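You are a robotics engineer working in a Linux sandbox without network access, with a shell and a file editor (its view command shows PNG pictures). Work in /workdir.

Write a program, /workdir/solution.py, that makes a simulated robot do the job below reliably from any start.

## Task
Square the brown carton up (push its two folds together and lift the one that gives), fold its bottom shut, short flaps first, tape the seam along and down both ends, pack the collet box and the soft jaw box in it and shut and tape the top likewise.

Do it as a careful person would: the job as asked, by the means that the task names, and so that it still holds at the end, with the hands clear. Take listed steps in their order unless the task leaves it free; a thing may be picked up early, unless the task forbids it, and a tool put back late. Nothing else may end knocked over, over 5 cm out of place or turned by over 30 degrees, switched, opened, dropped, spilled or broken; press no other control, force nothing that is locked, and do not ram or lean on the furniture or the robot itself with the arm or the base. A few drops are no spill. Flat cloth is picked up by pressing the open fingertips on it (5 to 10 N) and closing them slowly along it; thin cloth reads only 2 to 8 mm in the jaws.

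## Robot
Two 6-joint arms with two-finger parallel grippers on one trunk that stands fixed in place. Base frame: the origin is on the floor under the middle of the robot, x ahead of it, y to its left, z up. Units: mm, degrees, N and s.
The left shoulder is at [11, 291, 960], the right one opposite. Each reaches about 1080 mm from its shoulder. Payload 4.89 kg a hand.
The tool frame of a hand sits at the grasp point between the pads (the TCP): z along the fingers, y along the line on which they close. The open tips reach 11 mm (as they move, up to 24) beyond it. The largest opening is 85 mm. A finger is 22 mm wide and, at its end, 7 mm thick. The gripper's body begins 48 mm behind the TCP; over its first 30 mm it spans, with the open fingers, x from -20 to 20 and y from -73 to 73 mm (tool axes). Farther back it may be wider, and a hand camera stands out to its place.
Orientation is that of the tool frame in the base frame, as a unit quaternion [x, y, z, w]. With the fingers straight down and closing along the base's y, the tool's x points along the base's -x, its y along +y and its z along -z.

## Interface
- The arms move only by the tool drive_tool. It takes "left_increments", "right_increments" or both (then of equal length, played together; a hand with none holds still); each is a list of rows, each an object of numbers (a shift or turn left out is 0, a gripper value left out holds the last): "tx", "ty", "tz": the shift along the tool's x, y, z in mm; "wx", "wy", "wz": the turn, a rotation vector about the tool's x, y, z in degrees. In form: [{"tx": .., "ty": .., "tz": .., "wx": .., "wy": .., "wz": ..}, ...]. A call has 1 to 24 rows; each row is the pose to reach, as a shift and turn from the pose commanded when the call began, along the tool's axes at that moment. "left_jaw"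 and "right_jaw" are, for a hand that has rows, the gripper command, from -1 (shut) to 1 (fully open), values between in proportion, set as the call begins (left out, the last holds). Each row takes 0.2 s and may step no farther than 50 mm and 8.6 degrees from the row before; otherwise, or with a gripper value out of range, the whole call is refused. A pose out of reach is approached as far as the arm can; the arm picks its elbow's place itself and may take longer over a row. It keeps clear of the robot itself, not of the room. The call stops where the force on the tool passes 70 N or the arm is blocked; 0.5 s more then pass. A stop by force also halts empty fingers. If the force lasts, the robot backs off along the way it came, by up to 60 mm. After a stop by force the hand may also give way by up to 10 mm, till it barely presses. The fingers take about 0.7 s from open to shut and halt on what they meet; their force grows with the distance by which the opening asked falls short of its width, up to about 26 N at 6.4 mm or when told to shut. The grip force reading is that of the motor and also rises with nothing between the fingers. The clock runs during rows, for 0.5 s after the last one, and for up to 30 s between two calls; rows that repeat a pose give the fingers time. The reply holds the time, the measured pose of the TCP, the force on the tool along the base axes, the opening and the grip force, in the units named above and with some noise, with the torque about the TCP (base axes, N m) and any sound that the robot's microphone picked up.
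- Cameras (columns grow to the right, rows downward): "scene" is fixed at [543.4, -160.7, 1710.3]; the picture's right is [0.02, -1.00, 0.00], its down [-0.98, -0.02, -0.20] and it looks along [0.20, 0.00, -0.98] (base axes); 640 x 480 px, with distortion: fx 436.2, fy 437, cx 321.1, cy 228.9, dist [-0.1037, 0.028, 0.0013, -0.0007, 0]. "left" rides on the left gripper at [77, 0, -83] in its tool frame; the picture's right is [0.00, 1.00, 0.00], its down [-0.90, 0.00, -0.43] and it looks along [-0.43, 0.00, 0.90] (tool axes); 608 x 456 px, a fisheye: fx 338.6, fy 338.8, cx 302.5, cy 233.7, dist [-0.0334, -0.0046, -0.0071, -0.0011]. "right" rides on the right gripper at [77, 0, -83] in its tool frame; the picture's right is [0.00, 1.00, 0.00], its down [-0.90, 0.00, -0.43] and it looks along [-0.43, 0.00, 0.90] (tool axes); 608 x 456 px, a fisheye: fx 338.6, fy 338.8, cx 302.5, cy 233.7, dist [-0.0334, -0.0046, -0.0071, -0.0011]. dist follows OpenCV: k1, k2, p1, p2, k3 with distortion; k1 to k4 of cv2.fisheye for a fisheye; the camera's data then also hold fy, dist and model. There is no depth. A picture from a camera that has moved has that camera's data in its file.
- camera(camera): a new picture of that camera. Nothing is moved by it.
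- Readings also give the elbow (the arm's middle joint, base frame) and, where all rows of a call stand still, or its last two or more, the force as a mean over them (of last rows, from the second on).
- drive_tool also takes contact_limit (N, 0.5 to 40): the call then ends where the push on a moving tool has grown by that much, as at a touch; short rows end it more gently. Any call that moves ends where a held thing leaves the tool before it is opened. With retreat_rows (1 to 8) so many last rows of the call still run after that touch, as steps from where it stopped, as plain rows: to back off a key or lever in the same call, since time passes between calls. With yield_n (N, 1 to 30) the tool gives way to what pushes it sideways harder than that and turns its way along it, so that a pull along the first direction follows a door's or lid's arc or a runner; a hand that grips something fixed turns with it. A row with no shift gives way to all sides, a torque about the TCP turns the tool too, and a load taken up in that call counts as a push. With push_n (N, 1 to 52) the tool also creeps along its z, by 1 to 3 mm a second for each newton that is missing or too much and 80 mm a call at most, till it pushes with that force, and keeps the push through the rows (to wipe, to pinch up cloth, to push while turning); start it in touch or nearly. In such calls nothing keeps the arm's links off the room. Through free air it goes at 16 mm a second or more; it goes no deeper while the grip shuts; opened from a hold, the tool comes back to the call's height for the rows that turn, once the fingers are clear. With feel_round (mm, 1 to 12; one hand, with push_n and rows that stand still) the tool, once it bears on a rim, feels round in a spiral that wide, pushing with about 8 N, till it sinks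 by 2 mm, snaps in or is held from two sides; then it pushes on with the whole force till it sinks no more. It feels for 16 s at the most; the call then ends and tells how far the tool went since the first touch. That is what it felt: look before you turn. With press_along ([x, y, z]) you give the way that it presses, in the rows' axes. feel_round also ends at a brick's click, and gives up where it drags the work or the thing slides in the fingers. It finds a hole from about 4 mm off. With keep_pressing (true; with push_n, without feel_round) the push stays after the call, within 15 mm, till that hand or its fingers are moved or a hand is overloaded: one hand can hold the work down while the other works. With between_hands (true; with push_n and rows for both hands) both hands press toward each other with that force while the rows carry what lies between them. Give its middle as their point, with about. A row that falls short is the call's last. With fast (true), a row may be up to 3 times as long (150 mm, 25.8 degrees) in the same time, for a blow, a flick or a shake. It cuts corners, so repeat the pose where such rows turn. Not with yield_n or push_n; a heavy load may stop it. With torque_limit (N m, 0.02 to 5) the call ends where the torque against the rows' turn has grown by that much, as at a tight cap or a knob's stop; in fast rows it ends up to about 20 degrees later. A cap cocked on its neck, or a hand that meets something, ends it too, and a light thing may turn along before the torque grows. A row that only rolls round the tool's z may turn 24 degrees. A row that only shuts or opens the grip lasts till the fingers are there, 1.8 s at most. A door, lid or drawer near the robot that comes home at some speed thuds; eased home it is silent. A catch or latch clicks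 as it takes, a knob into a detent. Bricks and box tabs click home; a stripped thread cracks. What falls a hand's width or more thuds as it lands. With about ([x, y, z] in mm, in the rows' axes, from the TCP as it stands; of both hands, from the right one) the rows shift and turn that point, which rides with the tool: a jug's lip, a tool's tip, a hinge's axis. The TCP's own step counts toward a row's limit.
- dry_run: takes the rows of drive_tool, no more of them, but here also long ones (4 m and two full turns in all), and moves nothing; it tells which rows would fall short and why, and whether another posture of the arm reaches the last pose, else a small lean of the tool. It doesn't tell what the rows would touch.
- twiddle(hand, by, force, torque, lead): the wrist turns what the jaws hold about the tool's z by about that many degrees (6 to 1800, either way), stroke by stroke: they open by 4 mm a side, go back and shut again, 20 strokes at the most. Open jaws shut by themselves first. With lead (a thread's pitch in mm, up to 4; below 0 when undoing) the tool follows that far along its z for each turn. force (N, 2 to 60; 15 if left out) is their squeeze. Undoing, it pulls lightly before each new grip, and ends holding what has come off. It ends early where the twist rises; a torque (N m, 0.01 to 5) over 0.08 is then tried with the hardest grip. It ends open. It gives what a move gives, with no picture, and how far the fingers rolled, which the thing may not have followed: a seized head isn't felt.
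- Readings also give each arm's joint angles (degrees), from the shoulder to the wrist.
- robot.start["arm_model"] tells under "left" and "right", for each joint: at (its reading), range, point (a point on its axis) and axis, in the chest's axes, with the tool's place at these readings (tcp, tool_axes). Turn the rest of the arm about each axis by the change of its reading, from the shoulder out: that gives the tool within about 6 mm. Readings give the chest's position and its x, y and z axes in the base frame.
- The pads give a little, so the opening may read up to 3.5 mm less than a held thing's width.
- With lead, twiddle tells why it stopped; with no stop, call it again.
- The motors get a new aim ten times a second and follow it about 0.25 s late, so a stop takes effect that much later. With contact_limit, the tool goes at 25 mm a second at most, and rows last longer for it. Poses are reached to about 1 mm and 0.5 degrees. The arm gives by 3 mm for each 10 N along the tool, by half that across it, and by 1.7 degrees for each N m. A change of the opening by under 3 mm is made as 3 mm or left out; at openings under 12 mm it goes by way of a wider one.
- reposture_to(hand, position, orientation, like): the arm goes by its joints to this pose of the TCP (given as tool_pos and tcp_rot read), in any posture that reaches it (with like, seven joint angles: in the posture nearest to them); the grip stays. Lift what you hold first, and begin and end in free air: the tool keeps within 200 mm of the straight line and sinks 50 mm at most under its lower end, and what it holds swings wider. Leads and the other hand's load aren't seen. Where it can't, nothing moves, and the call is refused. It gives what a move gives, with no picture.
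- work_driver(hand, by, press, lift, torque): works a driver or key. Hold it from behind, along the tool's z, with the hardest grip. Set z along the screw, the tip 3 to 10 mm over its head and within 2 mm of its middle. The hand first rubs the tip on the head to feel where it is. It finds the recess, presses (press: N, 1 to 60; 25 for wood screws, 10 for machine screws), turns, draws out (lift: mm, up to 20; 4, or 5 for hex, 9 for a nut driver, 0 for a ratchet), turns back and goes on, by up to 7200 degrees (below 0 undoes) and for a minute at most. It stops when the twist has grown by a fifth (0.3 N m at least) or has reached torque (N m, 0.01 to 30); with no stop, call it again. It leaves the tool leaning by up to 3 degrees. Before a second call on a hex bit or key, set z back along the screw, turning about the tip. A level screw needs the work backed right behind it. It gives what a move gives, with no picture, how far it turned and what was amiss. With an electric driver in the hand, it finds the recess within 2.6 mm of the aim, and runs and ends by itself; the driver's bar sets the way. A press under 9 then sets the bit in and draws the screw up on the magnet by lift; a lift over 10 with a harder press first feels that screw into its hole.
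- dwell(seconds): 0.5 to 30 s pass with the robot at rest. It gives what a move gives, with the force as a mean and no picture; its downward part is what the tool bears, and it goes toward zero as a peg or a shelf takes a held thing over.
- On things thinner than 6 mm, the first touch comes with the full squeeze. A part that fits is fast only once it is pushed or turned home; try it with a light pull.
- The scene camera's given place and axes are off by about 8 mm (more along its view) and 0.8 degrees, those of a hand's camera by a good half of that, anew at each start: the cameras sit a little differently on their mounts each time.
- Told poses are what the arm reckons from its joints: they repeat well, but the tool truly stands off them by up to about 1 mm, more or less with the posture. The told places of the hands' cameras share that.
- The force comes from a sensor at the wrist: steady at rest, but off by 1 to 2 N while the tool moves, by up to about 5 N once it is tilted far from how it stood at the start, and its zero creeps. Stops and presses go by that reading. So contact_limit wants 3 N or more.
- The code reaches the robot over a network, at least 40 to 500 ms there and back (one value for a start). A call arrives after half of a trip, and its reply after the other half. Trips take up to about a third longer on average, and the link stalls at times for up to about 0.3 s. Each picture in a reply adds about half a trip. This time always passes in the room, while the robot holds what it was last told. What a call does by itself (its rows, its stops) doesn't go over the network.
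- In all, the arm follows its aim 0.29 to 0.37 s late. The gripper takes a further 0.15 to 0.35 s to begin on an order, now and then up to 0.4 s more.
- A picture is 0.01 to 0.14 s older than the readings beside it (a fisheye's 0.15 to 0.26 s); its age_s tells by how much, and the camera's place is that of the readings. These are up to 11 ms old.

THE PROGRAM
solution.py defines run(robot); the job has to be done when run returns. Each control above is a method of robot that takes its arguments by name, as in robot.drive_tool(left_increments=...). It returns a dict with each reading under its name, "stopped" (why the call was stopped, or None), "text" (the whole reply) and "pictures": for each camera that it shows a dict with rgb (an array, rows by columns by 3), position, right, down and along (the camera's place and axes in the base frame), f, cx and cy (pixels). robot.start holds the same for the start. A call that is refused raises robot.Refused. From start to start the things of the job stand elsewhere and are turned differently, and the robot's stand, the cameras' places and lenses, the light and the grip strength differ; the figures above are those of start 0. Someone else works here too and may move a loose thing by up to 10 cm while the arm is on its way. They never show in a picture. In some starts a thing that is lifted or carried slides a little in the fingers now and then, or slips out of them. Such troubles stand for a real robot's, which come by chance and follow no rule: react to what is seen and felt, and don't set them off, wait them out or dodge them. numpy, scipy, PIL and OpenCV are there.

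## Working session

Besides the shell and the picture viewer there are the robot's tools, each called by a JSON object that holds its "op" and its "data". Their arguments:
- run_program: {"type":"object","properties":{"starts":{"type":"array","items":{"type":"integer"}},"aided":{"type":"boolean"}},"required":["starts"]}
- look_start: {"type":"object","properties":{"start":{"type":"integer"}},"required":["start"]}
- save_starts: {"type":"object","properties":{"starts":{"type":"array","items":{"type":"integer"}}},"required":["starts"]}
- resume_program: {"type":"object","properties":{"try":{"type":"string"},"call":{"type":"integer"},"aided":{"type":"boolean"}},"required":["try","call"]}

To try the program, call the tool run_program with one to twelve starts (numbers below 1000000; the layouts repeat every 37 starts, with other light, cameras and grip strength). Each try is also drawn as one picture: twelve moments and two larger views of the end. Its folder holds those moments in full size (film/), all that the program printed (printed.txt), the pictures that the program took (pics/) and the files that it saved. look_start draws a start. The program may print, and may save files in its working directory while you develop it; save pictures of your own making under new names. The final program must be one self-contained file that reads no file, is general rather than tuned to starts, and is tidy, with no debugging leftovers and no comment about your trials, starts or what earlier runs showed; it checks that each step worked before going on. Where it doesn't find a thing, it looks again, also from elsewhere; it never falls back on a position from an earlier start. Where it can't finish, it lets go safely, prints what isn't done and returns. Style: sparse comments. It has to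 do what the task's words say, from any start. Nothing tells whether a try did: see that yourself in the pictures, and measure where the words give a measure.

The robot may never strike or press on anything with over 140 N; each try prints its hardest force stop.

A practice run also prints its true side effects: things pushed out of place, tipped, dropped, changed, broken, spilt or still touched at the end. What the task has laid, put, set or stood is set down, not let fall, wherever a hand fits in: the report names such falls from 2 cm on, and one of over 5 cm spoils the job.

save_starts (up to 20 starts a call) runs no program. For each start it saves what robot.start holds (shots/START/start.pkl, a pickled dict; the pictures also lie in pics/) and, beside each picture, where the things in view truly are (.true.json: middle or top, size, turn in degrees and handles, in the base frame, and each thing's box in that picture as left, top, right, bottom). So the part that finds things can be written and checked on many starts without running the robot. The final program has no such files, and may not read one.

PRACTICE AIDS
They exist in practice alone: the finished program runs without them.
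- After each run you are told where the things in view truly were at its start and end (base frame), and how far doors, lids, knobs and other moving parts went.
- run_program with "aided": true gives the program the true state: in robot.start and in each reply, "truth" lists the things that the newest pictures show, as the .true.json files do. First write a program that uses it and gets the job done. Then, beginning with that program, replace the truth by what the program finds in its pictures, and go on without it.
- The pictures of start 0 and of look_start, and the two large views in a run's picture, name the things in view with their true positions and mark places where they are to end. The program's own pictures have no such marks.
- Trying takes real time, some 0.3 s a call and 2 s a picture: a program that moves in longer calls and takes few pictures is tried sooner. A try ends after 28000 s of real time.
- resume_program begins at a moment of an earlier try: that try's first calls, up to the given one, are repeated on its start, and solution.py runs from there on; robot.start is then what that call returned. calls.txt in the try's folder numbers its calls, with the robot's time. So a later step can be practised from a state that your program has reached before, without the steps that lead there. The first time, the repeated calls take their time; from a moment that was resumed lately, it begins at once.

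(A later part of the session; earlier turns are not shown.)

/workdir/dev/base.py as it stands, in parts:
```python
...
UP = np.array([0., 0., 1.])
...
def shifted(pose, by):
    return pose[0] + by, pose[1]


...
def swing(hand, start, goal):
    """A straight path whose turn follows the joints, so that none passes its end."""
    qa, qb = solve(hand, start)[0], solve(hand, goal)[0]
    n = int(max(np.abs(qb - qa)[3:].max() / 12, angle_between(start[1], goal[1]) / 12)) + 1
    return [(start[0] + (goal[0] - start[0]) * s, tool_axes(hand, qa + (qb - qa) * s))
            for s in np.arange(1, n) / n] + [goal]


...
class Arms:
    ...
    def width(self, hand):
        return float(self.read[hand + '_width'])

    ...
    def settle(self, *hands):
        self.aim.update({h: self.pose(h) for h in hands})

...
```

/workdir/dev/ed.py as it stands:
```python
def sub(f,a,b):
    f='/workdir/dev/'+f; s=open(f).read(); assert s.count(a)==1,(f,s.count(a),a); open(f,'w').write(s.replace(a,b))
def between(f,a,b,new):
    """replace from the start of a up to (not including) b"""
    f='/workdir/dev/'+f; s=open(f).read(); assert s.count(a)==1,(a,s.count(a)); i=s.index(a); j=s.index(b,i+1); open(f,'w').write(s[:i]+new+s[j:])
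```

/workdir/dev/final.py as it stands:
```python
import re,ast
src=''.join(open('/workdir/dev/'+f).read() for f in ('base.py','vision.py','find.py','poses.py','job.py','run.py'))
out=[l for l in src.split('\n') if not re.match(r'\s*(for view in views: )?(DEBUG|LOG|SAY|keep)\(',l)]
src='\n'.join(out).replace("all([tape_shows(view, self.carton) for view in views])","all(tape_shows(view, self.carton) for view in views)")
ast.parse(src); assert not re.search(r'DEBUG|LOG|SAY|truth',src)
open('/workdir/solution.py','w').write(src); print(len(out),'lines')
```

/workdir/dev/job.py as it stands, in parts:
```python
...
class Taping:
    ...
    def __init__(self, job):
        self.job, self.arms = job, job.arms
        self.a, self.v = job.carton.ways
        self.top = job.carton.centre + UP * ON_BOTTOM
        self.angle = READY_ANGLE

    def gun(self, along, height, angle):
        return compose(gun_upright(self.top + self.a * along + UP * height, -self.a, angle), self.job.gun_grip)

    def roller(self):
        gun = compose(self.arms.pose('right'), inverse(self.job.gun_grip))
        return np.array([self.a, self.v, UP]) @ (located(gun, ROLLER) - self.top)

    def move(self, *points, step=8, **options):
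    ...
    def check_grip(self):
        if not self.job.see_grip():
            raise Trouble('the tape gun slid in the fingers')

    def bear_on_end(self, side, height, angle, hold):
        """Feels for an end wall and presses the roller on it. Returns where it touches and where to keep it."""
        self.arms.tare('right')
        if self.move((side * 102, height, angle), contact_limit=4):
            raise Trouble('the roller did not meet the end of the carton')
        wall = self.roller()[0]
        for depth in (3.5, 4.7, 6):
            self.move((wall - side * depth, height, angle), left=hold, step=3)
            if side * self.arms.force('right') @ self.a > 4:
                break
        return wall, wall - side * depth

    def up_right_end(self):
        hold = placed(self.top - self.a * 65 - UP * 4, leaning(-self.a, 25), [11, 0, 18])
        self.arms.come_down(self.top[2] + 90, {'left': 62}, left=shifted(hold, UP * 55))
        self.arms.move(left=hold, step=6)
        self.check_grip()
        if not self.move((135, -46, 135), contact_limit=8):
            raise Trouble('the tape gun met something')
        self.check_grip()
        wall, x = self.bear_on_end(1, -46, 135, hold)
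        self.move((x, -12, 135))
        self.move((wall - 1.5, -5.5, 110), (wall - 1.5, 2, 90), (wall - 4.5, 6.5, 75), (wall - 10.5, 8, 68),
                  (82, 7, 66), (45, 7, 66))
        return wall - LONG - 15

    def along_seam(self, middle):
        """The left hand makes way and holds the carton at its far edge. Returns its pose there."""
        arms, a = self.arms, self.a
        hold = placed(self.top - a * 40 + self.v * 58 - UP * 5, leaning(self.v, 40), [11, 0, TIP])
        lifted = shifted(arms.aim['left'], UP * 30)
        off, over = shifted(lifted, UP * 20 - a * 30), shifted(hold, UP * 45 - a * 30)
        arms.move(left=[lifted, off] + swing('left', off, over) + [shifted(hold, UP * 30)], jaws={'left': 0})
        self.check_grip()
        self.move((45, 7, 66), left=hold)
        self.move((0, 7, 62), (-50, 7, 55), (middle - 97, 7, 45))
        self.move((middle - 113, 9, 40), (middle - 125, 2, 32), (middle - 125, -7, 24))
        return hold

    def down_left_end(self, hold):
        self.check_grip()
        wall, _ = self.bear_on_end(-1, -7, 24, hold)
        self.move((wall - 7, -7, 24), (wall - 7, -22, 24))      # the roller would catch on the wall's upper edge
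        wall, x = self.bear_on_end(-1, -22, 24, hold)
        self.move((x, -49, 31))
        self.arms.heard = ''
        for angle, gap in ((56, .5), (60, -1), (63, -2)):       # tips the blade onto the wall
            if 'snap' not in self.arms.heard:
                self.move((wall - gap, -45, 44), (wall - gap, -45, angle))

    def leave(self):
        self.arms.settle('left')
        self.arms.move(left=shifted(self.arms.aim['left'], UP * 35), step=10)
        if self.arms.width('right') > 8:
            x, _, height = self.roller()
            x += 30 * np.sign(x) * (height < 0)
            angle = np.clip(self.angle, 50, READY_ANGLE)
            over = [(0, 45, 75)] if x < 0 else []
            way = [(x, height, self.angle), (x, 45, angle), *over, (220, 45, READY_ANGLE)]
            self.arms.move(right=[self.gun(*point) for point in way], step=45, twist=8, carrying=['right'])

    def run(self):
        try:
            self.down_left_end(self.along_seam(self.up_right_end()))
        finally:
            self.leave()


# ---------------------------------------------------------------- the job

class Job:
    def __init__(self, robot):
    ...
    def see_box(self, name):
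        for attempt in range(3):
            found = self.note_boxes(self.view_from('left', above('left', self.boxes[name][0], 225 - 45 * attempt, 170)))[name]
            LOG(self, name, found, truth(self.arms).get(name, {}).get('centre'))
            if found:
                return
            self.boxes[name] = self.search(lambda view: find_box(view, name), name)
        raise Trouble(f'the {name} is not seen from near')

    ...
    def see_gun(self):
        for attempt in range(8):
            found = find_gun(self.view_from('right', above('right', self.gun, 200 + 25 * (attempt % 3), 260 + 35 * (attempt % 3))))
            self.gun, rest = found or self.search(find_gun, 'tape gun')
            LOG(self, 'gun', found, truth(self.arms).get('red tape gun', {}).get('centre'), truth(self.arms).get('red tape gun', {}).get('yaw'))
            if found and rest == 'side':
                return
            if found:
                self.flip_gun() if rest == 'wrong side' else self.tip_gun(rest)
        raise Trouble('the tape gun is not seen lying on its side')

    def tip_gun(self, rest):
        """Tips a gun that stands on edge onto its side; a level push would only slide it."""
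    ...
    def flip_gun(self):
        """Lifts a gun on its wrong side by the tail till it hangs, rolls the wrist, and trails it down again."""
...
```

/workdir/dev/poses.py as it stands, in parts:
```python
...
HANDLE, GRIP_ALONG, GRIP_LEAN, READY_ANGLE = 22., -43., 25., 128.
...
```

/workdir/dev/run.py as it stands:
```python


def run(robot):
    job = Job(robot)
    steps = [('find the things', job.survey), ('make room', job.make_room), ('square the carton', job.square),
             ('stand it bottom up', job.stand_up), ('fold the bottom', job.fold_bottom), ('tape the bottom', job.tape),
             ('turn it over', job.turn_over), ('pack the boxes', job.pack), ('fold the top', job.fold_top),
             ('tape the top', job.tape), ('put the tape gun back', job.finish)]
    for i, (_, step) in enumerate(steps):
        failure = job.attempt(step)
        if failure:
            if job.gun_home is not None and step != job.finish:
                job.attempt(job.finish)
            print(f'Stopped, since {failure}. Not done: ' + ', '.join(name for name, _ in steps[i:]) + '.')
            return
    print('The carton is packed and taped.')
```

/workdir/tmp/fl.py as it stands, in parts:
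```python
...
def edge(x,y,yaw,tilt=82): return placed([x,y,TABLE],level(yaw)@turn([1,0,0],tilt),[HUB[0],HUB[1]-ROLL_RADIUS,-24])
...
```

```bash
cd /workdir/dev; cat vision.py find.py
```

```text
# ---------------------------------------------------------------- pictures

TABLE, TABLE_DEPTH = 740., 700.
TABLE_COLOUR = np.array([104., 142., 177.])
COLOURS = {     # ranges of hue from, hue to, saturation from, saturation to
    'table': [(185, 240, .17, 1)], 'card': [(12, 50, .17, .56)], 'brown': [(12, 45, .17, 1), (45, 50, .17, .5)],
    'yellow': [(42, 100, .5, 1), (52, 100, .22, 1)], 'green': [(115, 180, .25, 1)],
    'red': [(-25, 12, .35, 1)], 'warm': [(-25, 47, .25, 1)]}


class View:
    """A picture, balanced on the table's colour, and its camera."""

    def __init__(self, name, picture, mounts):
        self.name, self.data, self.mounts = name, picture, mounts
        self.size = picture['rgb'].shape[1::-1]
        self.rgb = picture['rgb'].astype(np.float32) / 255
        patch = self.sample(self.rgb, level_grid(np.array([650., 0., TABLE]), np.eye(3), 450, 450, 10))
        hue, saturation, value = cv2.split(cv2.cvtColor(patch, cv2.COLOR_RGB2HSV))
        blue = (hue > 180) & (hue < 240) & (saturation > .17)
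        if blue.sum() > 40:
            blue &= value > .75 * np.percentile(value[blue], 85)
            self.rgb *= (TABLE_COLOUR / 255 / np.median(patch[blue], axis=0)).astype(np.float32)
        self.hsv = cv2.cvtColor(cv2.GaussianBlur(self.rgb, (0, 0), .6), cv2.COLOR_RGB2HSV)

    def frame(self):
        told = np.column_stack([self.data[k] for k in ('right', 'down', 'along')])
        mount = self.mounts[self.name]
        return self.data['position'] + told @ mount[:3], told @ Rotation.from_rotvec(mount[3:], degrees=True).as_matrix()

    def project(self, points):
        eye, R = self.frame()
        x, y, z = np.moveaxis((points - eye) @ R, -1, 0)
        c, k = self.data, self.data['dist']
        if c['model'] == 'fisheye':
            r = np.hypot(x, y) + 1e-9
            t = np.arctan2(r, z)
            t2 = np.minimum(t, 1.2) ** 2
            s = t * (1 + t2 * (k[0] + t2 * (k[1] + t2 * (k[2] + t2 * k[3])))) / r
            x, y = x * s, y * s
        else:
            x, y = x / np.maximum(z, 1.), y / np.maximum(z, 1.)
            r2 = np.minimum(x * x + y * y, 1.8)
            s = 1 + r2 * (k[0] + r2 * (k[1] + r2 * k[4]))
            x, y = (x * s + 2 * k[2] * x * y + k[3] * (r2 + 2 * x * x),
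                    y * s + k[2] * (r2 + 2 * y * y) + 2 * k[3] * x * y)
        return np.stack([c['f'] * x + c['cx'], c['fy'] * y + c['cy']], -1)

    def shows(self, points):
        q = self.project(points)
        return ((q > 2) & (q < np.array(self.size) - 3)).all(-1)

    def mask(self, colour):
        hue, saturation, value = cv2.split(self.hsv)
        within = [((hue - first) % 360 <= last - first) & (saturation >= least) & (saturation <= most)
                  for first, last, least, most in COLOURS[colour]]
        return (np.any(within, axis=0) & (value > (.3 if colour == 'table' else .16))).astype(np.float32)

    def sample(self, image, points):
        return pixels(image, self.project(points))


def pixels(image, q):
    q = q.astype(np.float32)
    flat = q.reshape(1, -1, 2) if q.ndim == 2 else q
    return cv2.remap(image, flat, None, cv2.INTER_LINEAR).reshape(q.shape[:-1] + image.shape[2:])


def level_grid(centre, R, half_x, half_y, step):
    x, y = np.meshgrid(np.arange(-half_x, half_x + 1e-6, step), np.arange(-half_y, half_y + 1e-6, step))
    return centre + x[..., None] * R[:, 0] + y[..., None] * R[:, 1]


# ---------------------------------------------------------------- fitting shapes made of blocks

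def blocks(parts):
    return tuple(np.array(column, float) for column in zip(*parts))


def hits(shape, eye, points):
    centres, Rs, halves = shape
    origin = np.einsum('mi,mij->mj', eye - centres, Rs)
    way = np.einsum('ni,mij->nmj', points - eye, Rs) + 1e-9
    a, b = (-halves - origin) / way, (halves - origin) / way
    return (np.minimum(a, b).max(-1) < np.maximum(a, b).min(-1)).any(-1)


def on_blocks(shape, index, local):
    centres, Rs, halves = shape
    return centres[index] + np.einsum('nij,nj->ni', Rs[index], local * halves[index])


def outline(view, shape, spacing):
    """Points of the blocks' edges on the outline in this view, and the way out of the shape at each."""
    index, local, along = [], [], []
    for i, half in enumerate(shape[2]):
        for k in range(3):
            n = int(2 * half[k] / spacing)
            for s in (np.arange(n) + .5) * 2 / max(n, 1) - 1:
                for corner in ((1, 1), (1, -1), (-1, 1), (-1, -1)):
                    index.append(i)
                    local.append(np.insert(np.array(corner, float), k, s))
                    along.append(shape[1][i][:, k])
    index, local = np.array(index), np.array(local)
    eye = view.frame()[0]
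    points = on_blocks(shape, index, local)
    out = np.cross(along, points - eye)
    out /= np.linalg.norm(out, axis=1, keepdims=True) + 1e-9
    covered = [hits(shape, eye, points + out * d) for d in (-5, -.3, .3, 5)]
    out[covered[2]] *= -1
    keep = (covered[0] == covered[1]) & (covered[2] == covered[3]) & (covered[1] != covered[2]) & view.shows(points)
    return index[keep], local[keep], np.array(along)[keep], out[keep]


def edges_near(view, field, points, along, out, reach):
    """Where the field falls through zero across each edge: pixels, normals, and which were found."""
    q = view.project(points)
    tangent, outward = view.project(points + along) - q, view.project(points + out) - q
    normal = tangent[:, ::-1] * [1, -1] / (np.linalg.norm(tangent, axis=1, keepdims=True) + 1e-9)
    scale = (normal * outward).sum(1)
    normal *= np.sign(scale)[:, None]
    span = max(2., reach * np.median(np.abs(scale)))
    t = np.arange(-span - 4, span + 4.01, .5)
    profile = pixels(field, q[:, None] + t[:, None] * normal[:, None])
    i = np.arange(8, len(t) - 8)
    falls = ((profile[:, i] > 0) & (profile[:, i + 1] <= 0)
             & (sum(profile[:, i - d] for d in (3, 5, 7)) > 1.5) & (sum(profile[:, i + d] for d in (4, 6, 8)) < -1.5))
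    best = i[np.where(falls, np.abs(t[i]), 1e3).argmin(1)]
    before, after = profile[np.arange(len(q)), best], profile[np.arange(len(q)), best + 1]
    shift = t[best] + .5 * before / np.maximum(before - after, 1e-6)
    wrong = (profile[:, len(t) // 2 - 7] < -.5) | (profile[:, len(t) // 2 + 7] > .5)
    return q + shift[:, None] * normal, normal, falls.any(1), wrong


def contrast(view, colour, ground):
    thing = view.mask(colour)
    return cv2.GaussianBlur(thing - (view.mask(ground) if ground else 1 - thing), (0, 0), .8)


def fit(views, model, guess, spread, colour, ground='table', cameras=(), spacing=10.):
    """Fits model(parameters) to its outline on the table, and with it the mounts of the named cameras.
    Returns the parameters, the count of outline points that agree, and the share that contradict."""
    fields = [contrast(view, colour, ground) for view in views]
    mounts, guess, n = views[0].mounts, np.array(guess, float), len(guess)
    prior = np.concatenate([guess] + [np.zeros(6)] * len(cameras))
    sigma = np.concatenate([spread] + [np.array([4, 4, 5, .5, .5, .5]) * (2 if c == 'scene' else 1) for c in cameras])
    x = np.concatenate([guess] + [mounts[c] for c in cameras])
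    found = []

    def misses(y):
        mounts.update({c: y[n + 6 * i:n + 6 * i + 6] for i, c in enumerate(cameras)})
        shape = model(y[:n])
        return np.concatenate([((view.project(on_blocks(shape, index, local)) - q) * normal).sum(1)
                               for view, index, local, q, normal in found])

    for reach, soft in ((24, 8.), (14, 4.), (8, 2.), (4, 1.), (3, .8)):
        shape, found, against = model(x[:n]), [], 0
        for view, field in zip(views, fields):
            index, local, along, out = outline(view, shape, spacing)
            if len(index):
                q, normal, ok, wrong = edges_near(view, field, on_blocks(shape, index, local), along, out, reach)
                found.append((view, index[ok], local[ok], q[ok], normal[ok]))
                against += wrong.sum()
        if sum(len(f[1]) for f in found) < 8:
            return guess, 0, 1.
        for _ in range(3):
            r = misses(x)
            J = np.column_stack([(misses(x + d) - r) / .02 for d in np.eye(len(x)) * .02])
            w = .3 / (1 + (r / soft) ** 2)
            x = x - np.linalg.solve(J.T @ (J * w[:, None]) + np.diag(sigma ** -2.), J.T @ (w * r) + (x - prior) / sigma ** 2)
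    agree = int((np.abs(misses(x)) < 1.5).sum())
    return x[:n], agree, against / (agree + against + 1e-9)


# ---------------------------------------------------------------- the things

LONG, WIDE, HIGH, BOARD, FLAP = 100., 70., 50.5, 3.5, 70.      # half inside sizes, board, flap length
ON_FLAPS, ON_BOTTOM, ON_SIDE = HIGH + FLAP, HIGH + 2.5, WIDE + BOARD      # heights of the carton's middle
FLOOR = 45.     # the inside floor below the carton's middle
BOXES = {'collet box': ('green', np.array([105., 48., 36.])), 'soft jaw box': ('yellow', np.array([90., 55., 40.]))}


def level(yaw):
    return turn(UP, yaw)


def carton_blocks(centre, R, corner=90., upper=(0, 0, 0, 0), lower=(0, 0, 0, 0)):
    """R holds the long way, the way across and the tube's axis. Flaps: near, right, far, left."""
    a, b, c = R.T
    slant = a * cosd(corner) + b * sind(corner)
    parts = []
    for i, (along, half, middle) in enumerate(((a, LONG, -slant * WIDE), (slant, WIDE, a * LONG),
                                               (-a, LONG, slant * WIDE), (-slant, WIDE, -a * LONG))):
        out, height = np.cross(along, c), HIGH - 4 * (i % 2)
        middle = centre + middle + out * BOARD / 2
        parts.append((middle, np.column_stack([along, c, out]), (half, height, BOARD / 2)))
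        for end, fold in ((c, upper[i]), (-c, lower[i])):
            way = end * cosd(fold) - out * sind(fold)
            parts.append((middle + end * height + way * FLAP / 2, np.column_stack([along, way, np.cross(along, way)]),
                          (half - 3, FLAP / 2, BOARD / 2)))
    return blocks(parts)


def lying_carton(x, y, yaw, corner, **flaps):
    """On a long wall, with the `upper` flaps on the near side."""
    a = heading(yaw)
    centre = np.array([x, y, TABLE + BOARD + WIDE * sind(corner)])
    return carton_blocks(centre, np.column_stack([a, UP, np.cross(a, UP)]), corner, **flaps)


class Carton(NamedTuple):
    xy: np.ndarray
    yaw: float
    turns: int = 0      # quarter turns since it lay flat
    corner: float = 2.
    upper: tuple = (0, 0, 0, 0)
    lower: tuple = (0, 0, 0, 0)

    @property
    def centre(self):
        return np.array([*self.xy, TABLE + (ON_SIDE, ON_FLAPS, ON_SIDE, ON_BOTTOM)[self.turns]])

    @property
    def top(self):
        return self.centre[2] + (HIGH + FLAP * max(cosd(self.upper).max(), 0) if self.turns % 2 else ON_SIDE)

    @property
    def ways(self):
        """Along it to the right, and across it away from the robot."""
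        return heading(self.yaw), heading(self.yaw + 90)

    def turned(self):
        swapped = self._replace(upper=self.lower, lower=self.upper) if self.turns % 2 else self
        return swapped._replace(turns=self.turns + 1)

    def shape(self, p):
        if self.turns % 2:
            return carton_blocks(np.array([*p[:2], self.centre[2]]), level(p[2]), p[3], p[4:], self.lower)
        return lying_carton(*p[:4], upper=p[4:], lower=self.lower)

    def fitted(self, views, spacing=10.):
        p, agree, against = fit(views, self.shape, [*self.xy, self.yaw, self.corner, *self.upper],
                                [40, 40, 15, 8, 12, 12, 12, 12], 'brown', spacing=spacing)
        return self._replace(xy=p[:2], yaw=p[2], corner=p[3], upper=tuple(p[4:])), agree, against


def box_blocks(x, y, yaw, size):
    return blocks([((x, y, TABLE + size[2] / 2), level(yaw), size / 2)])


# The gun's frame: x from the handle to the nose, z along the roller, down as it lies.
HUB, ROLLER = np.array([36., -9., -24.]), np.array([143., 51., 0.])
HUB_RADIUS, ROLL_RADIUS, GRASP = 35.8, 53., np.array([-88., 18., 0.])
RESTS = {       # the ways it can lie: turn about the handle, rise of the nose, height
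    'side': (180, 0, 29.), 'wrong side': (0, 0, 27.), 'roll': (90, 22, 48.), 'roller': (-90, 7, 45.)}


def disc(pose, centre, radius, half_thickness):
    p, R = pose
    return [(p + R @ centre, R @ level(k), (radius, radius * np.tan(np.radians(7.5)), half_thickness))
            for k in range(0, 180, 15)]


def lying_gun(x, y, yaw, rest='side'):
    roll, pitch, height = RESTS[rest]
    return np.array([x, y, TABLE + height]), level(yaw) @ turn([0, -1, 0], pitch) @ turn([1, 0, 0], roll)


def gun_blocks(pose):
    p, R = pose
    return blocks(disc(pose, HUB * [1, 1, 0], ROLL_RADIUS, 24.) + [(p + R @ GRASP, R, (62, 10, 15)), (p + R @ ROLLER, R, (11, 11, 24))])


# ---------------------------------------------------------------- finding things

CELL = 4.


def overhead(height):
    return level_grid(np.array([760., -40., TABLE + height]), np.eye(3), 680, 760, CELL)


def patches(mask, grid, close, shrink):
    """Outlines in base x, y of the patches of an overhead mask, the largest first."""
    mask = mask.astype(np.uint8)
    for kind, size in ((cv2.MORPH_CLOSE, close), (cv2.MORPH_OPEN, shrink)):
        mask = cv2.morphologyEx(mask, kind, cv2.getStructuringElement(cv2.MORPH_ELLIPSE, (size, size)))
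    outlines = [np.float32(c[:, 0] * CELL + grid[0, 0, :2])
                for c in cv2.findContours(mask, cv2.RETR_EXTERNAL, cv2.CHAIN_APPROX_NONE)[0]]
    return sorted(outlines, key=cv2.contourArea, reverse=True)


def rectangles(view, colour, height, least_area):
    """x, y, yaw of the long side, length and width of each patch of a colour."""
    grid = overhead(height)
    for patch in patches(view.sample(view.mask(colour), grid) > .5, grid, 3, 3)[:4]:
        if cv2.contourArea(patch) > least_area:
            (x, y), (length, width), yaw = cv2.minAreaRect(patch)
            yield (x, y, yaw, length, width) if length > width else (x, y, yaw + 90, width, length)


def flat_carton(p):
    return lying_carton(*p, 2.)


def slot_darkness(view, x, y, yaw):
    """How plainly the slots between the upper flaps show where this pose has them."""
    grid = level_grid(np.array([x, y, TABLE + 12]) + heading(yaw) * (40 - WIDE), level(yaw), 14, 110, 2)
    grid = grid[np.abs(np.arange(-110, 111, 2)) > 60]
    value = view.sample(view.hsv[..., 2], grid)
    return np.mean(np.median(value, axis=1) - value[:, 3:-3].min(1))


def find_flat(view):
    for x, y, yaw, _, _ in rectangles(view, 'card', 10, 35000):
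        (x, y, yaw), agree, against = fit([view], flat_carton, [x, y, yaw], [50, 50, 20], 'brown')
        guess = max((x, y, yaw), (x, y, yaw + 180), key=lambda p: slot_darkness(view, *p))
        pose, agree, against = fit([view], flat_carton, guess, [50, 50, 20], 'brown')
        if agree > 30 and against < .45:
            return Carton(pose[:2], wrap(pose[2]))


def find_opened(view):
    """Roughly where the opened carton stands."""
    return next((np.array(r[:2]) for r in rectangles(view, 'brown', 90, 20000)), None)


def box_inside(view, name, carton):
    """The stretch that a box takes up along the carton's floor, if it shows there."""
    colour, size = BOXES[name]
    grid = level_grid(carton.centre + UP * (size[2] - FLOOR), level(carton.yaw), LONG, WIDE, 2)
    seen = view.sample(view.mask(colour), grid) > .5
    if seen.sum() * 4 > .4 * size[1] * size[2]:
        return np.percentile(np.nonzero(seen)[1], [1, 99]) * 2 - LONG


def tape_shows(view, carton):
    """Whether the tape shows along this hand's half of the seam and down its end."""
    out, across = carton.ways[0] * SIDES[view.name], heading(carton.yaw + carton.corner)
    points = carton.centre + UP * ON_BOTTOM + np.array(
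        [out * s for s in range(10, 91, 20)] + [out * (LONG + BOARD) - UP * s for s in (13, 30, 50)])
    saturation = view.sample(view.hsv[..., 1], points[:, None] + np.arange(-56, 57, 2)[:, None] * across)
    beside = np.median(np.hstack([saturation[:, :11], saturation[:, -11:]]), axis=1)
    LOG(None, 'taped', (np.median(saturation[:, 20:-20], axis=1) - beside) * 100)
    return (np.median(saturation[:, 20:-20], axis=1) > beside + .1).all()


def find_box(view, name):
    """x, y, yaw and the size as it lies."""
    colour, size = BOXES[name]
    for x, y, yaw, _, _ in rectangles(view, colour, 25, 1500):
        fits = [(fit([view], lambda p: box_blocks(*p, s), [x, y, yaw], [50, 50, 20], colour, spacing=5.), s)
                for s in (size, size[[0, 2, 1]])]
        (pose, agree, against), lying = max(fits, key=lambda f: f[0][1] * (1 - f[0][2]) * (1.15 if f[1] is size else 1))
        if agree > 28 and against < .2:
            return pose, lying


def find_gun(view):
    """x, y, yaw, and what it rests on."""
    fits = []
    for x, y, way, length, width in rectangles(view, 'red', 35, 1500):
        for yaw, rest in product((way, way + 180), RESTS) if length > 1.5 * width else ():
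            guess = [x, y] - (lying_gun(0, 0, yaw, rest)[1] @ GRASP)[:2]
            pose, agree, against = fit([view], lambda p: gun_blocks(lying_gun(*p, rest)), [*guess, yaw], [50, 50, 20], 'warm')
            if agree > 18 and against < .35:
                fits.append((agree * (1 - against), np.array([*pose[:2], wrap(pose[2])]), rest))
    return max(fits, key=lambda f: f[0])[1:] if fits else None


def find_table(view):
    """The outlines of the table top and of the leaflet that stands on it."""
    grid = overhead(0)
    _, saturation, value = cv2.split(view.sample(view.hsv, grid))
    blue = (view.sample(view.mask('table'), grid) > .5) & (np.abs(saturation - .43) < .11) & (np.abs(value - .67) < .15)
    top = patches(blue | (view.sample(view.mask('brown'), grid) > .5), grid, 3, 9)
    if top and cv2.contourArea(top[0]) > 1.5e5:
        seen = np.vstack(patches(blue & filled(top[0], grid), grid, 1, 9))
        white = patches((saturation < .2) & (value > .6) & filled(cv2.convexHull(seen), grid), grid, 5, 3)
        return squared_off(seen), cv2.convexHull(white[0]) if white else None


def squared_off(seen):
    """The table's rectangle, from the outline of the part in sight and its front edge."""
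    def on_front_edge(R):
        depth = seen @ R[:, 1]
        return (depth < depth.min() + 2 * CELL).sum()
    R = max((level(WORK_YAW + skew)[:2, :2] for skew in range(-20, 21)), key=on_front_edge)
    (left, front), (right, back) = (seen @ R).min(0), (seen @ R).max(0)
    back = min(back, front + TABLE_DEPTH)
    return np.float32(np.array([[left, front], [right, front], [right, back], [left, back]]) @ R.T)


def filled(outline_xy, grid):
    return cv2.fillPoly(np.zeros(grid.shape[:2], np.uint8), [np.int32((outline_xy - grid[0, 0, :2]) / CELL)], 1) > 0


def inside(outline_xy, point):
    """How far a point lies inside an outline; negative outside."""
    return cv2.pointPolygonTest(outline_xy, (float(point[0]), float(point[1])), True)
```

```bash
cd /workdir/dev; cat dbg.py tail.py plan.py x6.py x7.py x8.py mock.py ../tmp/m.py
```

```text
# ---- dev only
np.set_printoptions(precision=1,suppress=True,linewidth=200)
NCALL=[0]; _print=print
def log(*a):
    with open('log.txt','a') as f: _print(*a,file=f)
def DEBUG(arms,reply):
    if reply['stopped'] and 'as much as was asked' not in reply['stopped']: log('  STOP t',reply['clock'],reply['stopped'][:70])
    for k in reply:
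        if (' hand' in k and not k.startswith('stopped')) or ('heard' in k and reply[k].replace('rip','').strip(', ')): log('  MSG t',reply['clock'],k[:60],str(reply[k])[:170])
def truth(b): return {t['name'].replace('brown carton ','').replace('brown ',''):t for t in b.read.get('truth',[])}
def angles(b):
    T=truth(b); c=T.get('carton',{})
    if not T: return ''
    return ' '.join(f"{''.join(w[0] for w in k.split())}={t['now']:.0f}" for k,t in sorted(T.items()) if 'now' in t and abs(t['now'])>1.5 and abs(t['now']-90)>1.5 and k not in ('back wall','right wall'))+f" c={c.get('centre')} y={c.get('yaw')} t={c.get('tilt')}".replace('.0','')
def keep(b,tag,pic):
    import pickle
    pickle.dump({'pic':pic,'truth':b.read.get('truth'),'poses':{h:b.pose(h) for h in HANDS},'w':{h:b.width(h) for h in HANDS}},open(f'k{NCALL[0]:03d}_{tag}.pkl','wb')); NCALL[0]+=1
def LOG(job,tag,*a):
    extra=''
    if tag in('carton',) and truth(job.arms):
        T=truth(job.arms); w=[T.get(k,{}).get('centre') for k in ('left wall','right wall')]
        extra=f"| true {(np.array(w[0])+w[1])[:2]/2 if None not in w else ''} {angles(job.arms)}"
    log(tag,f"t{job.arms.read['clock']:.0f} n{job.arms.robot.n}" if job else '',*[np.round(x,2) if isinstance(x,float) else x for x in a],extra)
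    if tag=='TROUBLE': _print(tag,job.arms.read['clock'],*a)
def SAY(job,tag):
    b=job.arms; M=level(job.carton.yaw).T
    log(' ',tag,f"t{b.read['clock']:.0f}",'L',M@b.force('left'),'R',M@b.force('right'),angles(b))
class Counted:
    def __init__(s,r,n): s.r=r; s.n=n; s.start=r.start; s.Refused=r.Refused
    def __getattr__(s,k):
        f=getattr(s.r,k)
        def g(**kw):
            s.n+=1; return f(**kw)
        return g
def run(robot):
    import pickle,traceback
    robot=Counted(robot,0); job=Job(robot); first=0
    if RESUME:
        st=pickle.load(open(RESUME,'rb')); first=st.pop('step'); robot.n=st.pop('calls'); job.arms.aim=st.pop('aim'); job.__dict__.update(st)
        job.carton=job.carton and Carton(*job.carton)
    def mark(i):
        st={k:v for k,v in job.__dict__.items() if k!='arms'}; st.update(step=i,calls=robot.n,aim=job.arms.aim,carton=job.carton and tuple(job.carton))
        pickle.dump(st,open(f's{i}.pkl','wb')); log('==',i,(PLAN+['end'])[i],'call',robot.n)
    for i,step in list(enumerate(PLAN))[first:LAST]:
        mark(i)
        try:
            f=job.attempt(getattr(job,step))
            if f: print('GAVE UP in',step,f); break
        except Exception as e:
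            log(traceback.format_exc()); print('GAVE UP in',step,repr(e)); break
    else: mark(i+1); print('all done')
PLAN=['survey','make_room','square','stand_up','fold_bottom','tape','turn_over','pack','fold_top','tape','finish']

def gun_truth(self):
    t=truth(self.arms).get('red tape gun',{}); a,v=level(WORK_YAW)[:,:2].T
    if not t: return 'unseen'
    c=np.array(t['centre'])-[*self.carton.xy,TABLE]
    return f"u {c@a:.0f} v {c@v:.0f} z {c[2]:.0f} yaw {t['yaw']} tilt {t.get('tilt')}"
def drops(self):
    arms=self.arms
    while FRACS:
        self.take_gun(); f=FRACS.pop(0)
        T=Taping(self); way=[T.gun(*p) for p in [(-148,-45,56),(-148,45,56),(0,45,75),(220,45,READY_ANGLE)]]
        lying=compose(lying_gun(*self.gun),self.gun_grip)
        if f<1: arms.move(right=way[::-1],step=45,twist=8)
        else: way=self.gun_path(lying)[::-1]+[shifted(lying,UP*40)]
        rows=arms.rows({'right':way},45 if f<1 else 35,8)['right']; k=max(int(len(rows)*(f%1)),1)
        arms.move(right=rows[:k],step=50,twist=8.5); at=T.roller()
        arms.move(right=rows[k:k+6] or rows[-1],step=50,twist=8.5,jaws={'right':OPEN},carrying=['right']); arms.wait(1.5)
        self.gun_grip=None; arms.grip(right=70); arms.move(right=shifted(backed(arms.aim['right'],25),UP*70))
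        self.go_home(*HANDS); r=find_gun(self.view('scene')); a,v=level(WORK_YAW)[:2,:2].T
        r=r and (np.array([(r[0][:2]-self.carton.xy)@a,(r[0][:2]-self.carton.xy)@v,r[0][2]]).round(),r[1])
        log('DROP',f,at,'->',r,gun_truth(self)); print('DROP',f,at.round(),'->',r)
        self.see_carton()
    self.return_gun()
Job.turn_over=Job.finish=drops

def cycles(self):
    arms=self.arms
    while COUNT:
        COUNT.pop(); self.go_home('left'); self.take_gun()
        T=Taping(self); way=[T.gun(*p) for p in [(-148,-45,56),(-148,45,56),(0,45,75),(220,45,READY_ANGLE)]]
        if arms.move(right=way[::-1],step=45,twist=8,carrying=['right']): arms.move(right=way,step=45,twist=8,carrying=['right'])
        log('CYCLE',len(COUNT),arms.width('right'),T.roller())
        self.lay_gun_down()
    self.return_gun()
Job.turn_over=Job.finish=cycles
def DEBUG(arms,reply,_D=DEBUG):
    _D(arms,reply)
    if reply['stopped'] and 'left the tool' in reply['stopped']: log('   at',arms.pose('right')[0],arms.pose('right')[1][:,2])
COUNT=[0]*14

_check=Job.check_carton
def check_carton(self,others=()):
    global WORK_YAW
    if not hasattr(self,'_rng'): self._rng=np.random.default_rng(int(abs(self.mounts['left'][0])*1e5)); self._n=0; self._at=set(self._rng.choice([0,0,1,3,3,4,6,7],1))
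    self._n+=1
    if self._n-1 in self._at:
        self.see_carton(others=others)
        belief,spot,rng=self.carton,self.spot,self._rng
        for _ in range(200):
            xy=spot+heading(rng.uniform(0,360))[:2]*rng.uniform(60,105); yaw=-45+rng.uniform(-25,40)
            g=belief._replace(xy=xy,yaw=yaw)
            if inside(self.table,xy)<110 or self.from_leaflet(xy)<200 or any(np.linalg.norm(self.boxes[n][0][:2]-xy)<230 for n in self.loose_boxes()) or np.linalg.norm(self.gun[:2]-xy)<330: continue
            holds=[hd for hd in HOLDS if all(slack(h,p)>4 for c in (belief,g) for h,p in pinch(c.centre,c.yaw,CARRY_SWING,45,hd).items())]
            if holds and (holds[0]==HOLDS[2] or rng.random()<.03): break
        else: holds=None
        if holds:
            log('DISPLACE',self._n-1,xy-spot,round(yaw),holds[0])
            self.spot=xy; WORK_YAW=yaw-15; self.hold_for=lambda c:holds[0]; self.see_carton=lambda **k: None
            try: self.handle(yaw,False)
            finally:
                self.spot=spot; WORK_YAW=-45.; del self.hold_for, self.see_carton; self.carton=belief
    return _check(self,others)
Job.check_carton=check_carton
exec(open('/workdir/dev/off.py').read())
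def keep(*a): pass
def DEBUG(*a): pass
def tape_shows(*a): return True
LAY=pickle.load(open('/workdir/tmp/lay3.pkl','rb'))
class Any(float):
    def __lt__(s,o): return False
    def __gt__(s,o): return True
class Fake:
    Refused=KeyError
    def __init__(s):
        s.P={h:HOME[h] for h in HANDS}; s.log=[]; s.tag=''; s.w={'left':85,'right':85}; s.start=s.rd(); s.calls=0; s.t=0; s.job=None
    def rd(s):
        d={'stopped':None,'clock':0,'pictures':{k:None for k in ('scene',)+HANDS}}
        for h in HANDS:
            d[h+'_tool_pos']=s.P[h][0]; d[h+'_tcp_rot']=Rotation.from_matrix(s.P[h][1]).as_quat(); d[h+'_force']=[0,0,0]; d[h+'_width']=s.w[h]
        return d
    def dwell(s,seconds): s.t+=seconds; s.calls+=1; return s.rd()
    def camera(s,camera): s.calls+=1; return s.rd()
    def drive_tool(s,**k):
        P0=dict(s.P); n=max(len(k.get(h+'_increments',[])) for h in HANDS); s.calls+=1; s.t+=.2*n+.8
        import inspect
        fs=[f.function for f in inspect.stack(0)[1:][::-1]]
        tag='/'.join(f for f in fs if f in Job.__dict__ or f in Taping.__dict__ and f not in('move','run'))
        for h in HANDS:
            if h+'_jaw' in k: s.w[h]=max((k[h+'_jaw']+1)*42.5,22 if h=='right' else 3.5 if 'tuck' in fs else 50)
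        stop=None
        if 'contact_limit' in k and ('bear_on_end' in fs or 'drag' in fs): n=max(n-2,1); stop='as much as was asked'
        for i in range(n):
            for h in HANDS:
                if h+'_increments' in k:
                    r=k[h+'_increments'][i]
                    s.P[h]=compose(P0[h],(np.array([r['tx'],r['ty'],r['tz']]),Rotation.from_rotvec([r['wx'],r['wy'],r['wz']],degrees=True).as_matrix()))
            s.log.append((tag,dict(s.P),s.job.holding,{n:b for n,b in s.job.boxes.items() if n not in s.job.packed}))
        return dict(s.rd(),stopped=stop)
Arms.force=lambda s,h: SIDES[h]*heading(-55)*20
Taping.roller=lambda s,_r=Taping.roller: (lambda r: np.array([np.sign(r[0])*115,r[1],r[2]]) if 100<abs(r[0])<120 else r)(_r(s))
class MJ(Job):
    holding=False; looks=0
    def view(s,c): return None
    def note_boxes(s,v): pass
    def see_carton(s,hands=HANDS,others=()): s.end_views(hands,max(g.top for g in [s.carton,*others])+45); return []
    def see_gun(s): s.view_from('right', above('right', s.gun, 200, 200))
    def see_box(s,name): s.view_from('left', above('left', s.boxes[name][0], 225, 170))
    def see_grip(s): s.gun_grip=TAPING_GRIP; s.holding=True; return True
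    def leave_handle(s): s.holding=False; Job.leave_handle(s)
    def drag(s,*a): Job.drag(s,*a); return True
    def see_flat(s): s.view_from('right', above('right', s.carton.xy, 225, 230))
    def see_inside(s):
        s.view_from('left', above('left', s.carton.xy, s.carton.yaw - 90, 260)); s.packed={n:np.array([-60,-10]) for n in list(BOXES)[:s.looks]}; s.looks+=1
    def calibrate(s):
        for hand, yaws in (('left', (135, 225, 315)), ('right', (225, 135, 45))):
            for yaw in yaws: s.view_from(hand, above(hand, s.carton.xy, yaw, 190))
            s.go_home(hand)
LEAF=pickle.load(open('/workdir/tmp/leaf.pkl','rb')); del LAY[10]
def make(k):
    l=LAY[k]; r=Fake(); j=MJ(r); r.job=j; j.k=k
    j.table,j.leaflet,j.gun,j.spot=l['table'],l['leaflet'],l['gun'].copy(),l['spot']
    c,yaw=l['lay']['brown carton']; j.carton=Carton(np.array(c[:2])+heading(yaw)[:2]*WIDE,yaw)
    j.boxes={n:(np.array([*l['lay'][n][0][:2],l['lay'][n][1]]),BOXES[n][1]) for n in BOXES}
    j.spot=j.work_spot()
    return r,j
def leafdist(k,B):
    c,yaw=LEAF[k]; q=(B[:,:3]-[c[0],c[1],TABLE])@level(yaw)
    y=np.abs(q[:,1]); z=q[:,2]; A=np.array([96.5,0]); D=np.array([-96.5,265]); P=np.column_stack([y,z])
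    t=np.clip((P-A)@D/(D@D),0,1); d=np.linalg.norm(P-A-t[:,None]*D,axis=1)*np.sign((P-A)@np.array([265,96.5]))
    e=np.abs(q[:,0])-210
    return np.where(e>0,np.hypot(np.maximum(d,0),e),d)-B[:,3], 160-q[:,1]-B[:,3]
def report(r,j,out):
    for tag,P,held,boxes in r.log:
        B={h:balls(h,P[h]) for h in HANDS}; d=out.setdefault(tag,{})
        def m(k,x,i=None):
            if x<d.get(k,(999,))[0]: d[k]=(round(x),j.k,i)
        m('sL',slack('left',P['left'])); m('sR',slack('right',P['right'])); g=gap(B['left'],B['right']); m('gap',g[0],tuple(map(int,g[1])))
        A=np.vstack([B['left'],B['right']])
        if held:
            G=gun_balls(compose(P['right'],inverse(TAPING_GRIP))); g=gap(G,B['left']); m('gun',g[0],tuple(map(int,g[1]))); A=np.vstack([A,G])
        z=A[:,2]-A[:,3]-TABLE; z[[37,75]]=999; m('z',z.min(),int(z.argmin()))
        if 'box' not in tag and 'put_in' not in tag and 'see_inside' not in tag and not tag.startswith('pack/see'):
            for (x,y,yaw),size in boxes.values():
                q=np.abs((A[:,:3]-[x,y,TABLE+size[2]/2])@level(yaw))-size/2; e=np.linalg.norm(np.maximum(q,0),axis=1)-A[:,3]; m('box',e.min(),int(e.argmin()))
        if j.k in LEAF:
            l,w=leafdist(j.k,A); m('leaf',l.min(),int(l.argmin())); m('wall',w.min(),int(w.argmin()))
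LIM=dict(box=25,sL=6,sR=6,gap=45,gun=25,z=15,leaf=25,wall=30)
def show(out):
    for t,d in out.items():
        bad={k:x for k,x in d.items() if x[0]<LIM[k]}
        if bad: print(t,bad)
def whole(ks):
    out={}
    for k in ks:
        r,j=make(k)
        try:
            j.calibrate(); j.make_room(); j.square(); j.stand_up()
            j.fold_bottom(); j.tape(); j.turn_over(); j.pack(); j.fold_top(); j.tape(); j.finish()
        except Trouble as e: print(k,'TROUBLE',e)
        report(r,j,out)
    print(r.calls,round(r.t)); show(out)
exec(open('/workdir/dev/mock.py').read())
whole(eval(sys.argv[1]))
```

```bash
cd /workdir/dev; cp job.py job_055.py; cat > /tmp/e.py <<'EOF'
exec(open('/workdir/dev/ed.py').read())
J='job.py'
sub(J,"""                self.flip_gun() if rest == 'wrong side' else self.tip_gun(rest)
""","XX")
sub(J,"""            if found:
XX""","""            if found and rest == 'wrong side':
                self.flip_gun()
            elif found:
                self.tip_gun(rest)
""")
sub(J,"""        self.angle = READY_ANGLE

""","""        self.angle = READY_ANGLE
        self.hold = None    # the left hand's pose while it holds the carton down

""")
sub(J,"def bear_on_end(self, side, height, angle, hold):","def bear_on_end(self, side, height, angle):")
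sub(J,"height, angle), left=hold, step=3)","height, angle), left=self.hold, step=3)")
sub(J,"""        self.arms.move(left=hold, step=6)
        self.check_grip()
""","""        self.arms.move(left=hold, step=6)
        self.hold = hold
        self.check_grip()
""")
sub(J,"self.bear_on_end(1, -46, 135, hold)","self.bear_on_end(1, -46, 135)")
sub(J,'''at its far edge. Returns its pose there."""''','''at its far edge."""''')
sub(J,"""        arms.move(left=[lifted, off] + swing('left', off, over) + [shifted(hold, UP * 30)], jaws={'left': 0})
""","""        self.hold = None
        arms.move(left=[lifted, off] + swing('left', off, over) + [shifted(hold, UP * 30)], jaws={'left': 0})
        self.hold = hold
""")
sub(J,"""(middle - 125, -7, 24))
        return hold

    def down_left_end(self, hold):""","""(middle - 125, -7, 24))

    def down_left_end(self):""")
sub(J,"self.bear_on_end(-1, -7, 24, hold)","self.bear_on_end(-1, -7, 24)")
sub(J,"self.bear_on_end(-1, -22, 24, hold)","self.bear_on_end(-1, -22, 24)")
between(J,"    def leave(self):","# ---------------------------------------------------------------- the job\n",'''    def leave(self):
        """The carton is held down till the gun is away, since uncut tape would drag it."""
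        if self.arms.width('right') > 8:
            x, _, height = self.roller()
            x += 30 * np.sign(x) * (height < 0)
            angle = np.clip(self.angle, 50, READY_ANGLE)
            over = [(0, 45, 75)] if x < 0 else []
            way = [(x, height, self.angle), (x, 45, angle), *over, (220, 45, READY_ANGLE)]
            self.arms.move(left=self.hold, right=[self.gun(*point) for point in way], step=45, twist=8, carrying=['right'])
        self.arms.settle('left')
        self.arms.move(left=shifted(self.arms.aim['left'], UP * 35), step=10)

    def run(self):
        try:
            self.along_seam(self.up_right_end())
            self.down_left_end()
        finally:
            self.leave()


''')
EOF
cat ed.py; python3 /tmp/e.py; diff job_055.py job.py; cd ..; python3 tmp/m.py "(0,5,13,32)"
```

```text
def sub(f,a,b):
    f='/workdir/dev/'+f; s=open(f).read(); assert s.count(a)==1,(f,s.count(a),a); open(f,'w').write(s.replace(a,b))
def between(f,a,b,new):
    """replace from the start of a up to (not including) b"""
    f='/workdir/dev/'+f; s=open(f).read(); assert s.count(a)==1,(a,s.count(a)); i=s.index(a); j=s.index(b,i+1); open(f,'w').write(s[:i]+new+s[j:])
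12a13
>         self.hold = None    # the left hand's pose while it holds the carton down
35c36
<     def bear_on_end(self, side, height, angle, hold):
---
>     def bear_on_end(self, side, height, angle):
42c43
<             self.move((wall - side * depth, height, angle), left=hold, step=3)
---
>             self.move((wall - side * depth, height, angle), left=self.hold, step=3)
50a52
>         self.hold = hold
55c57
<         wall, x = self.bear_on_end(1, -46, 135, hold)
---
>         wall, x = self.bear_on_end(1, -46, 135)
62c64
<         """The left hand makes way and holds the carton at its far edge. Returns its pose there."""
---
>         """The left hand makes way and holds the carton at its far edge."""
66a69
>         self.hold = None
67a71
>         self.hold = hold
72d75
<         return hold
74c77
<     def down_left_end(self, hold):
---
>     def down_left_end(self):
76c79
<         wall, _ = self.bear_on_end(-1, -7, 24, hold)
---
>         wall, _ = self.bear_on_end(-1, -7, 24)
78c81
<         wall, x = self.bear_on_end(-1, -22, 24, hold)
---
>         wall, x = self.bear_on_end(-1, -22, 24)
86,87c89
<         self.arms.settle('left')
<         self.arms.move(left=shifted(self.arms.aim['left'], UP * 35), step=10)
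---
>         """The carton is held down till the gun is away, since uncut tape would drag it."""
94c96,98
<             self.arms.move(right=[self.gun(*point) for point in way], step=45, twist=8, carrying=['right'])
---
>             self.arms.move(left=self.hold, right=[self.gun(*point) for point in way], step=45, twist=8, carrying=['right'])
>         self.arms.settle('left')
>         self.arms.move(left=shifted(self.arms.aim['left'], UP * 35), step=10)
98c102,103
<             self.down_left_end(self.along_seam(self.up_right_end()))
---
>             self.along_seam(self.up_right_end())
>             self.down_left_end()
688,689c693,696
<             if found:
<                 self.flip_gun() if rest == 'wrong side' else self.tip_gun(rest)
---
>             if found and rest == 'wrong side':
>                 self.flip_gun()
>             elif found:
>                 self.tip_gun(rest)
355 871
square/lift_fold {'z': (2, 0, 33)}
fold_bottom/shut/bend_flaps {'gap': (4, 0, (34, 34))}
tape/up_right_end {'gap': (33, 0, (31, 35))}
tape/along_seam {'gap': (13, 0, (34, 35)), 'gun': (22, 0, (3, 34))}
tape/lay_gun_down {'z': (-10, 32, 80)}
tape/expect/check_carton/see_carton/end_views {'sR': (5, 13, None)}
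turn_over/turn_to/handle {'box': (19, 13, 33)}
pack/splay/bend_flaps {'gap': (31, 32, (36, 36))}
pack/splay/expect/check_carton/see_carton/end_views {'gap': (39, 32, (36, 36))}
fold_top/shut/bend_flaps {'gap': (4, 0, (34, 34))}
fold_top/shut/tuck {'gap': (36, 32, (37, 35))}
```

```bash
cd /workdir; python3 dev/final.py
```

```text
1608 lines
```

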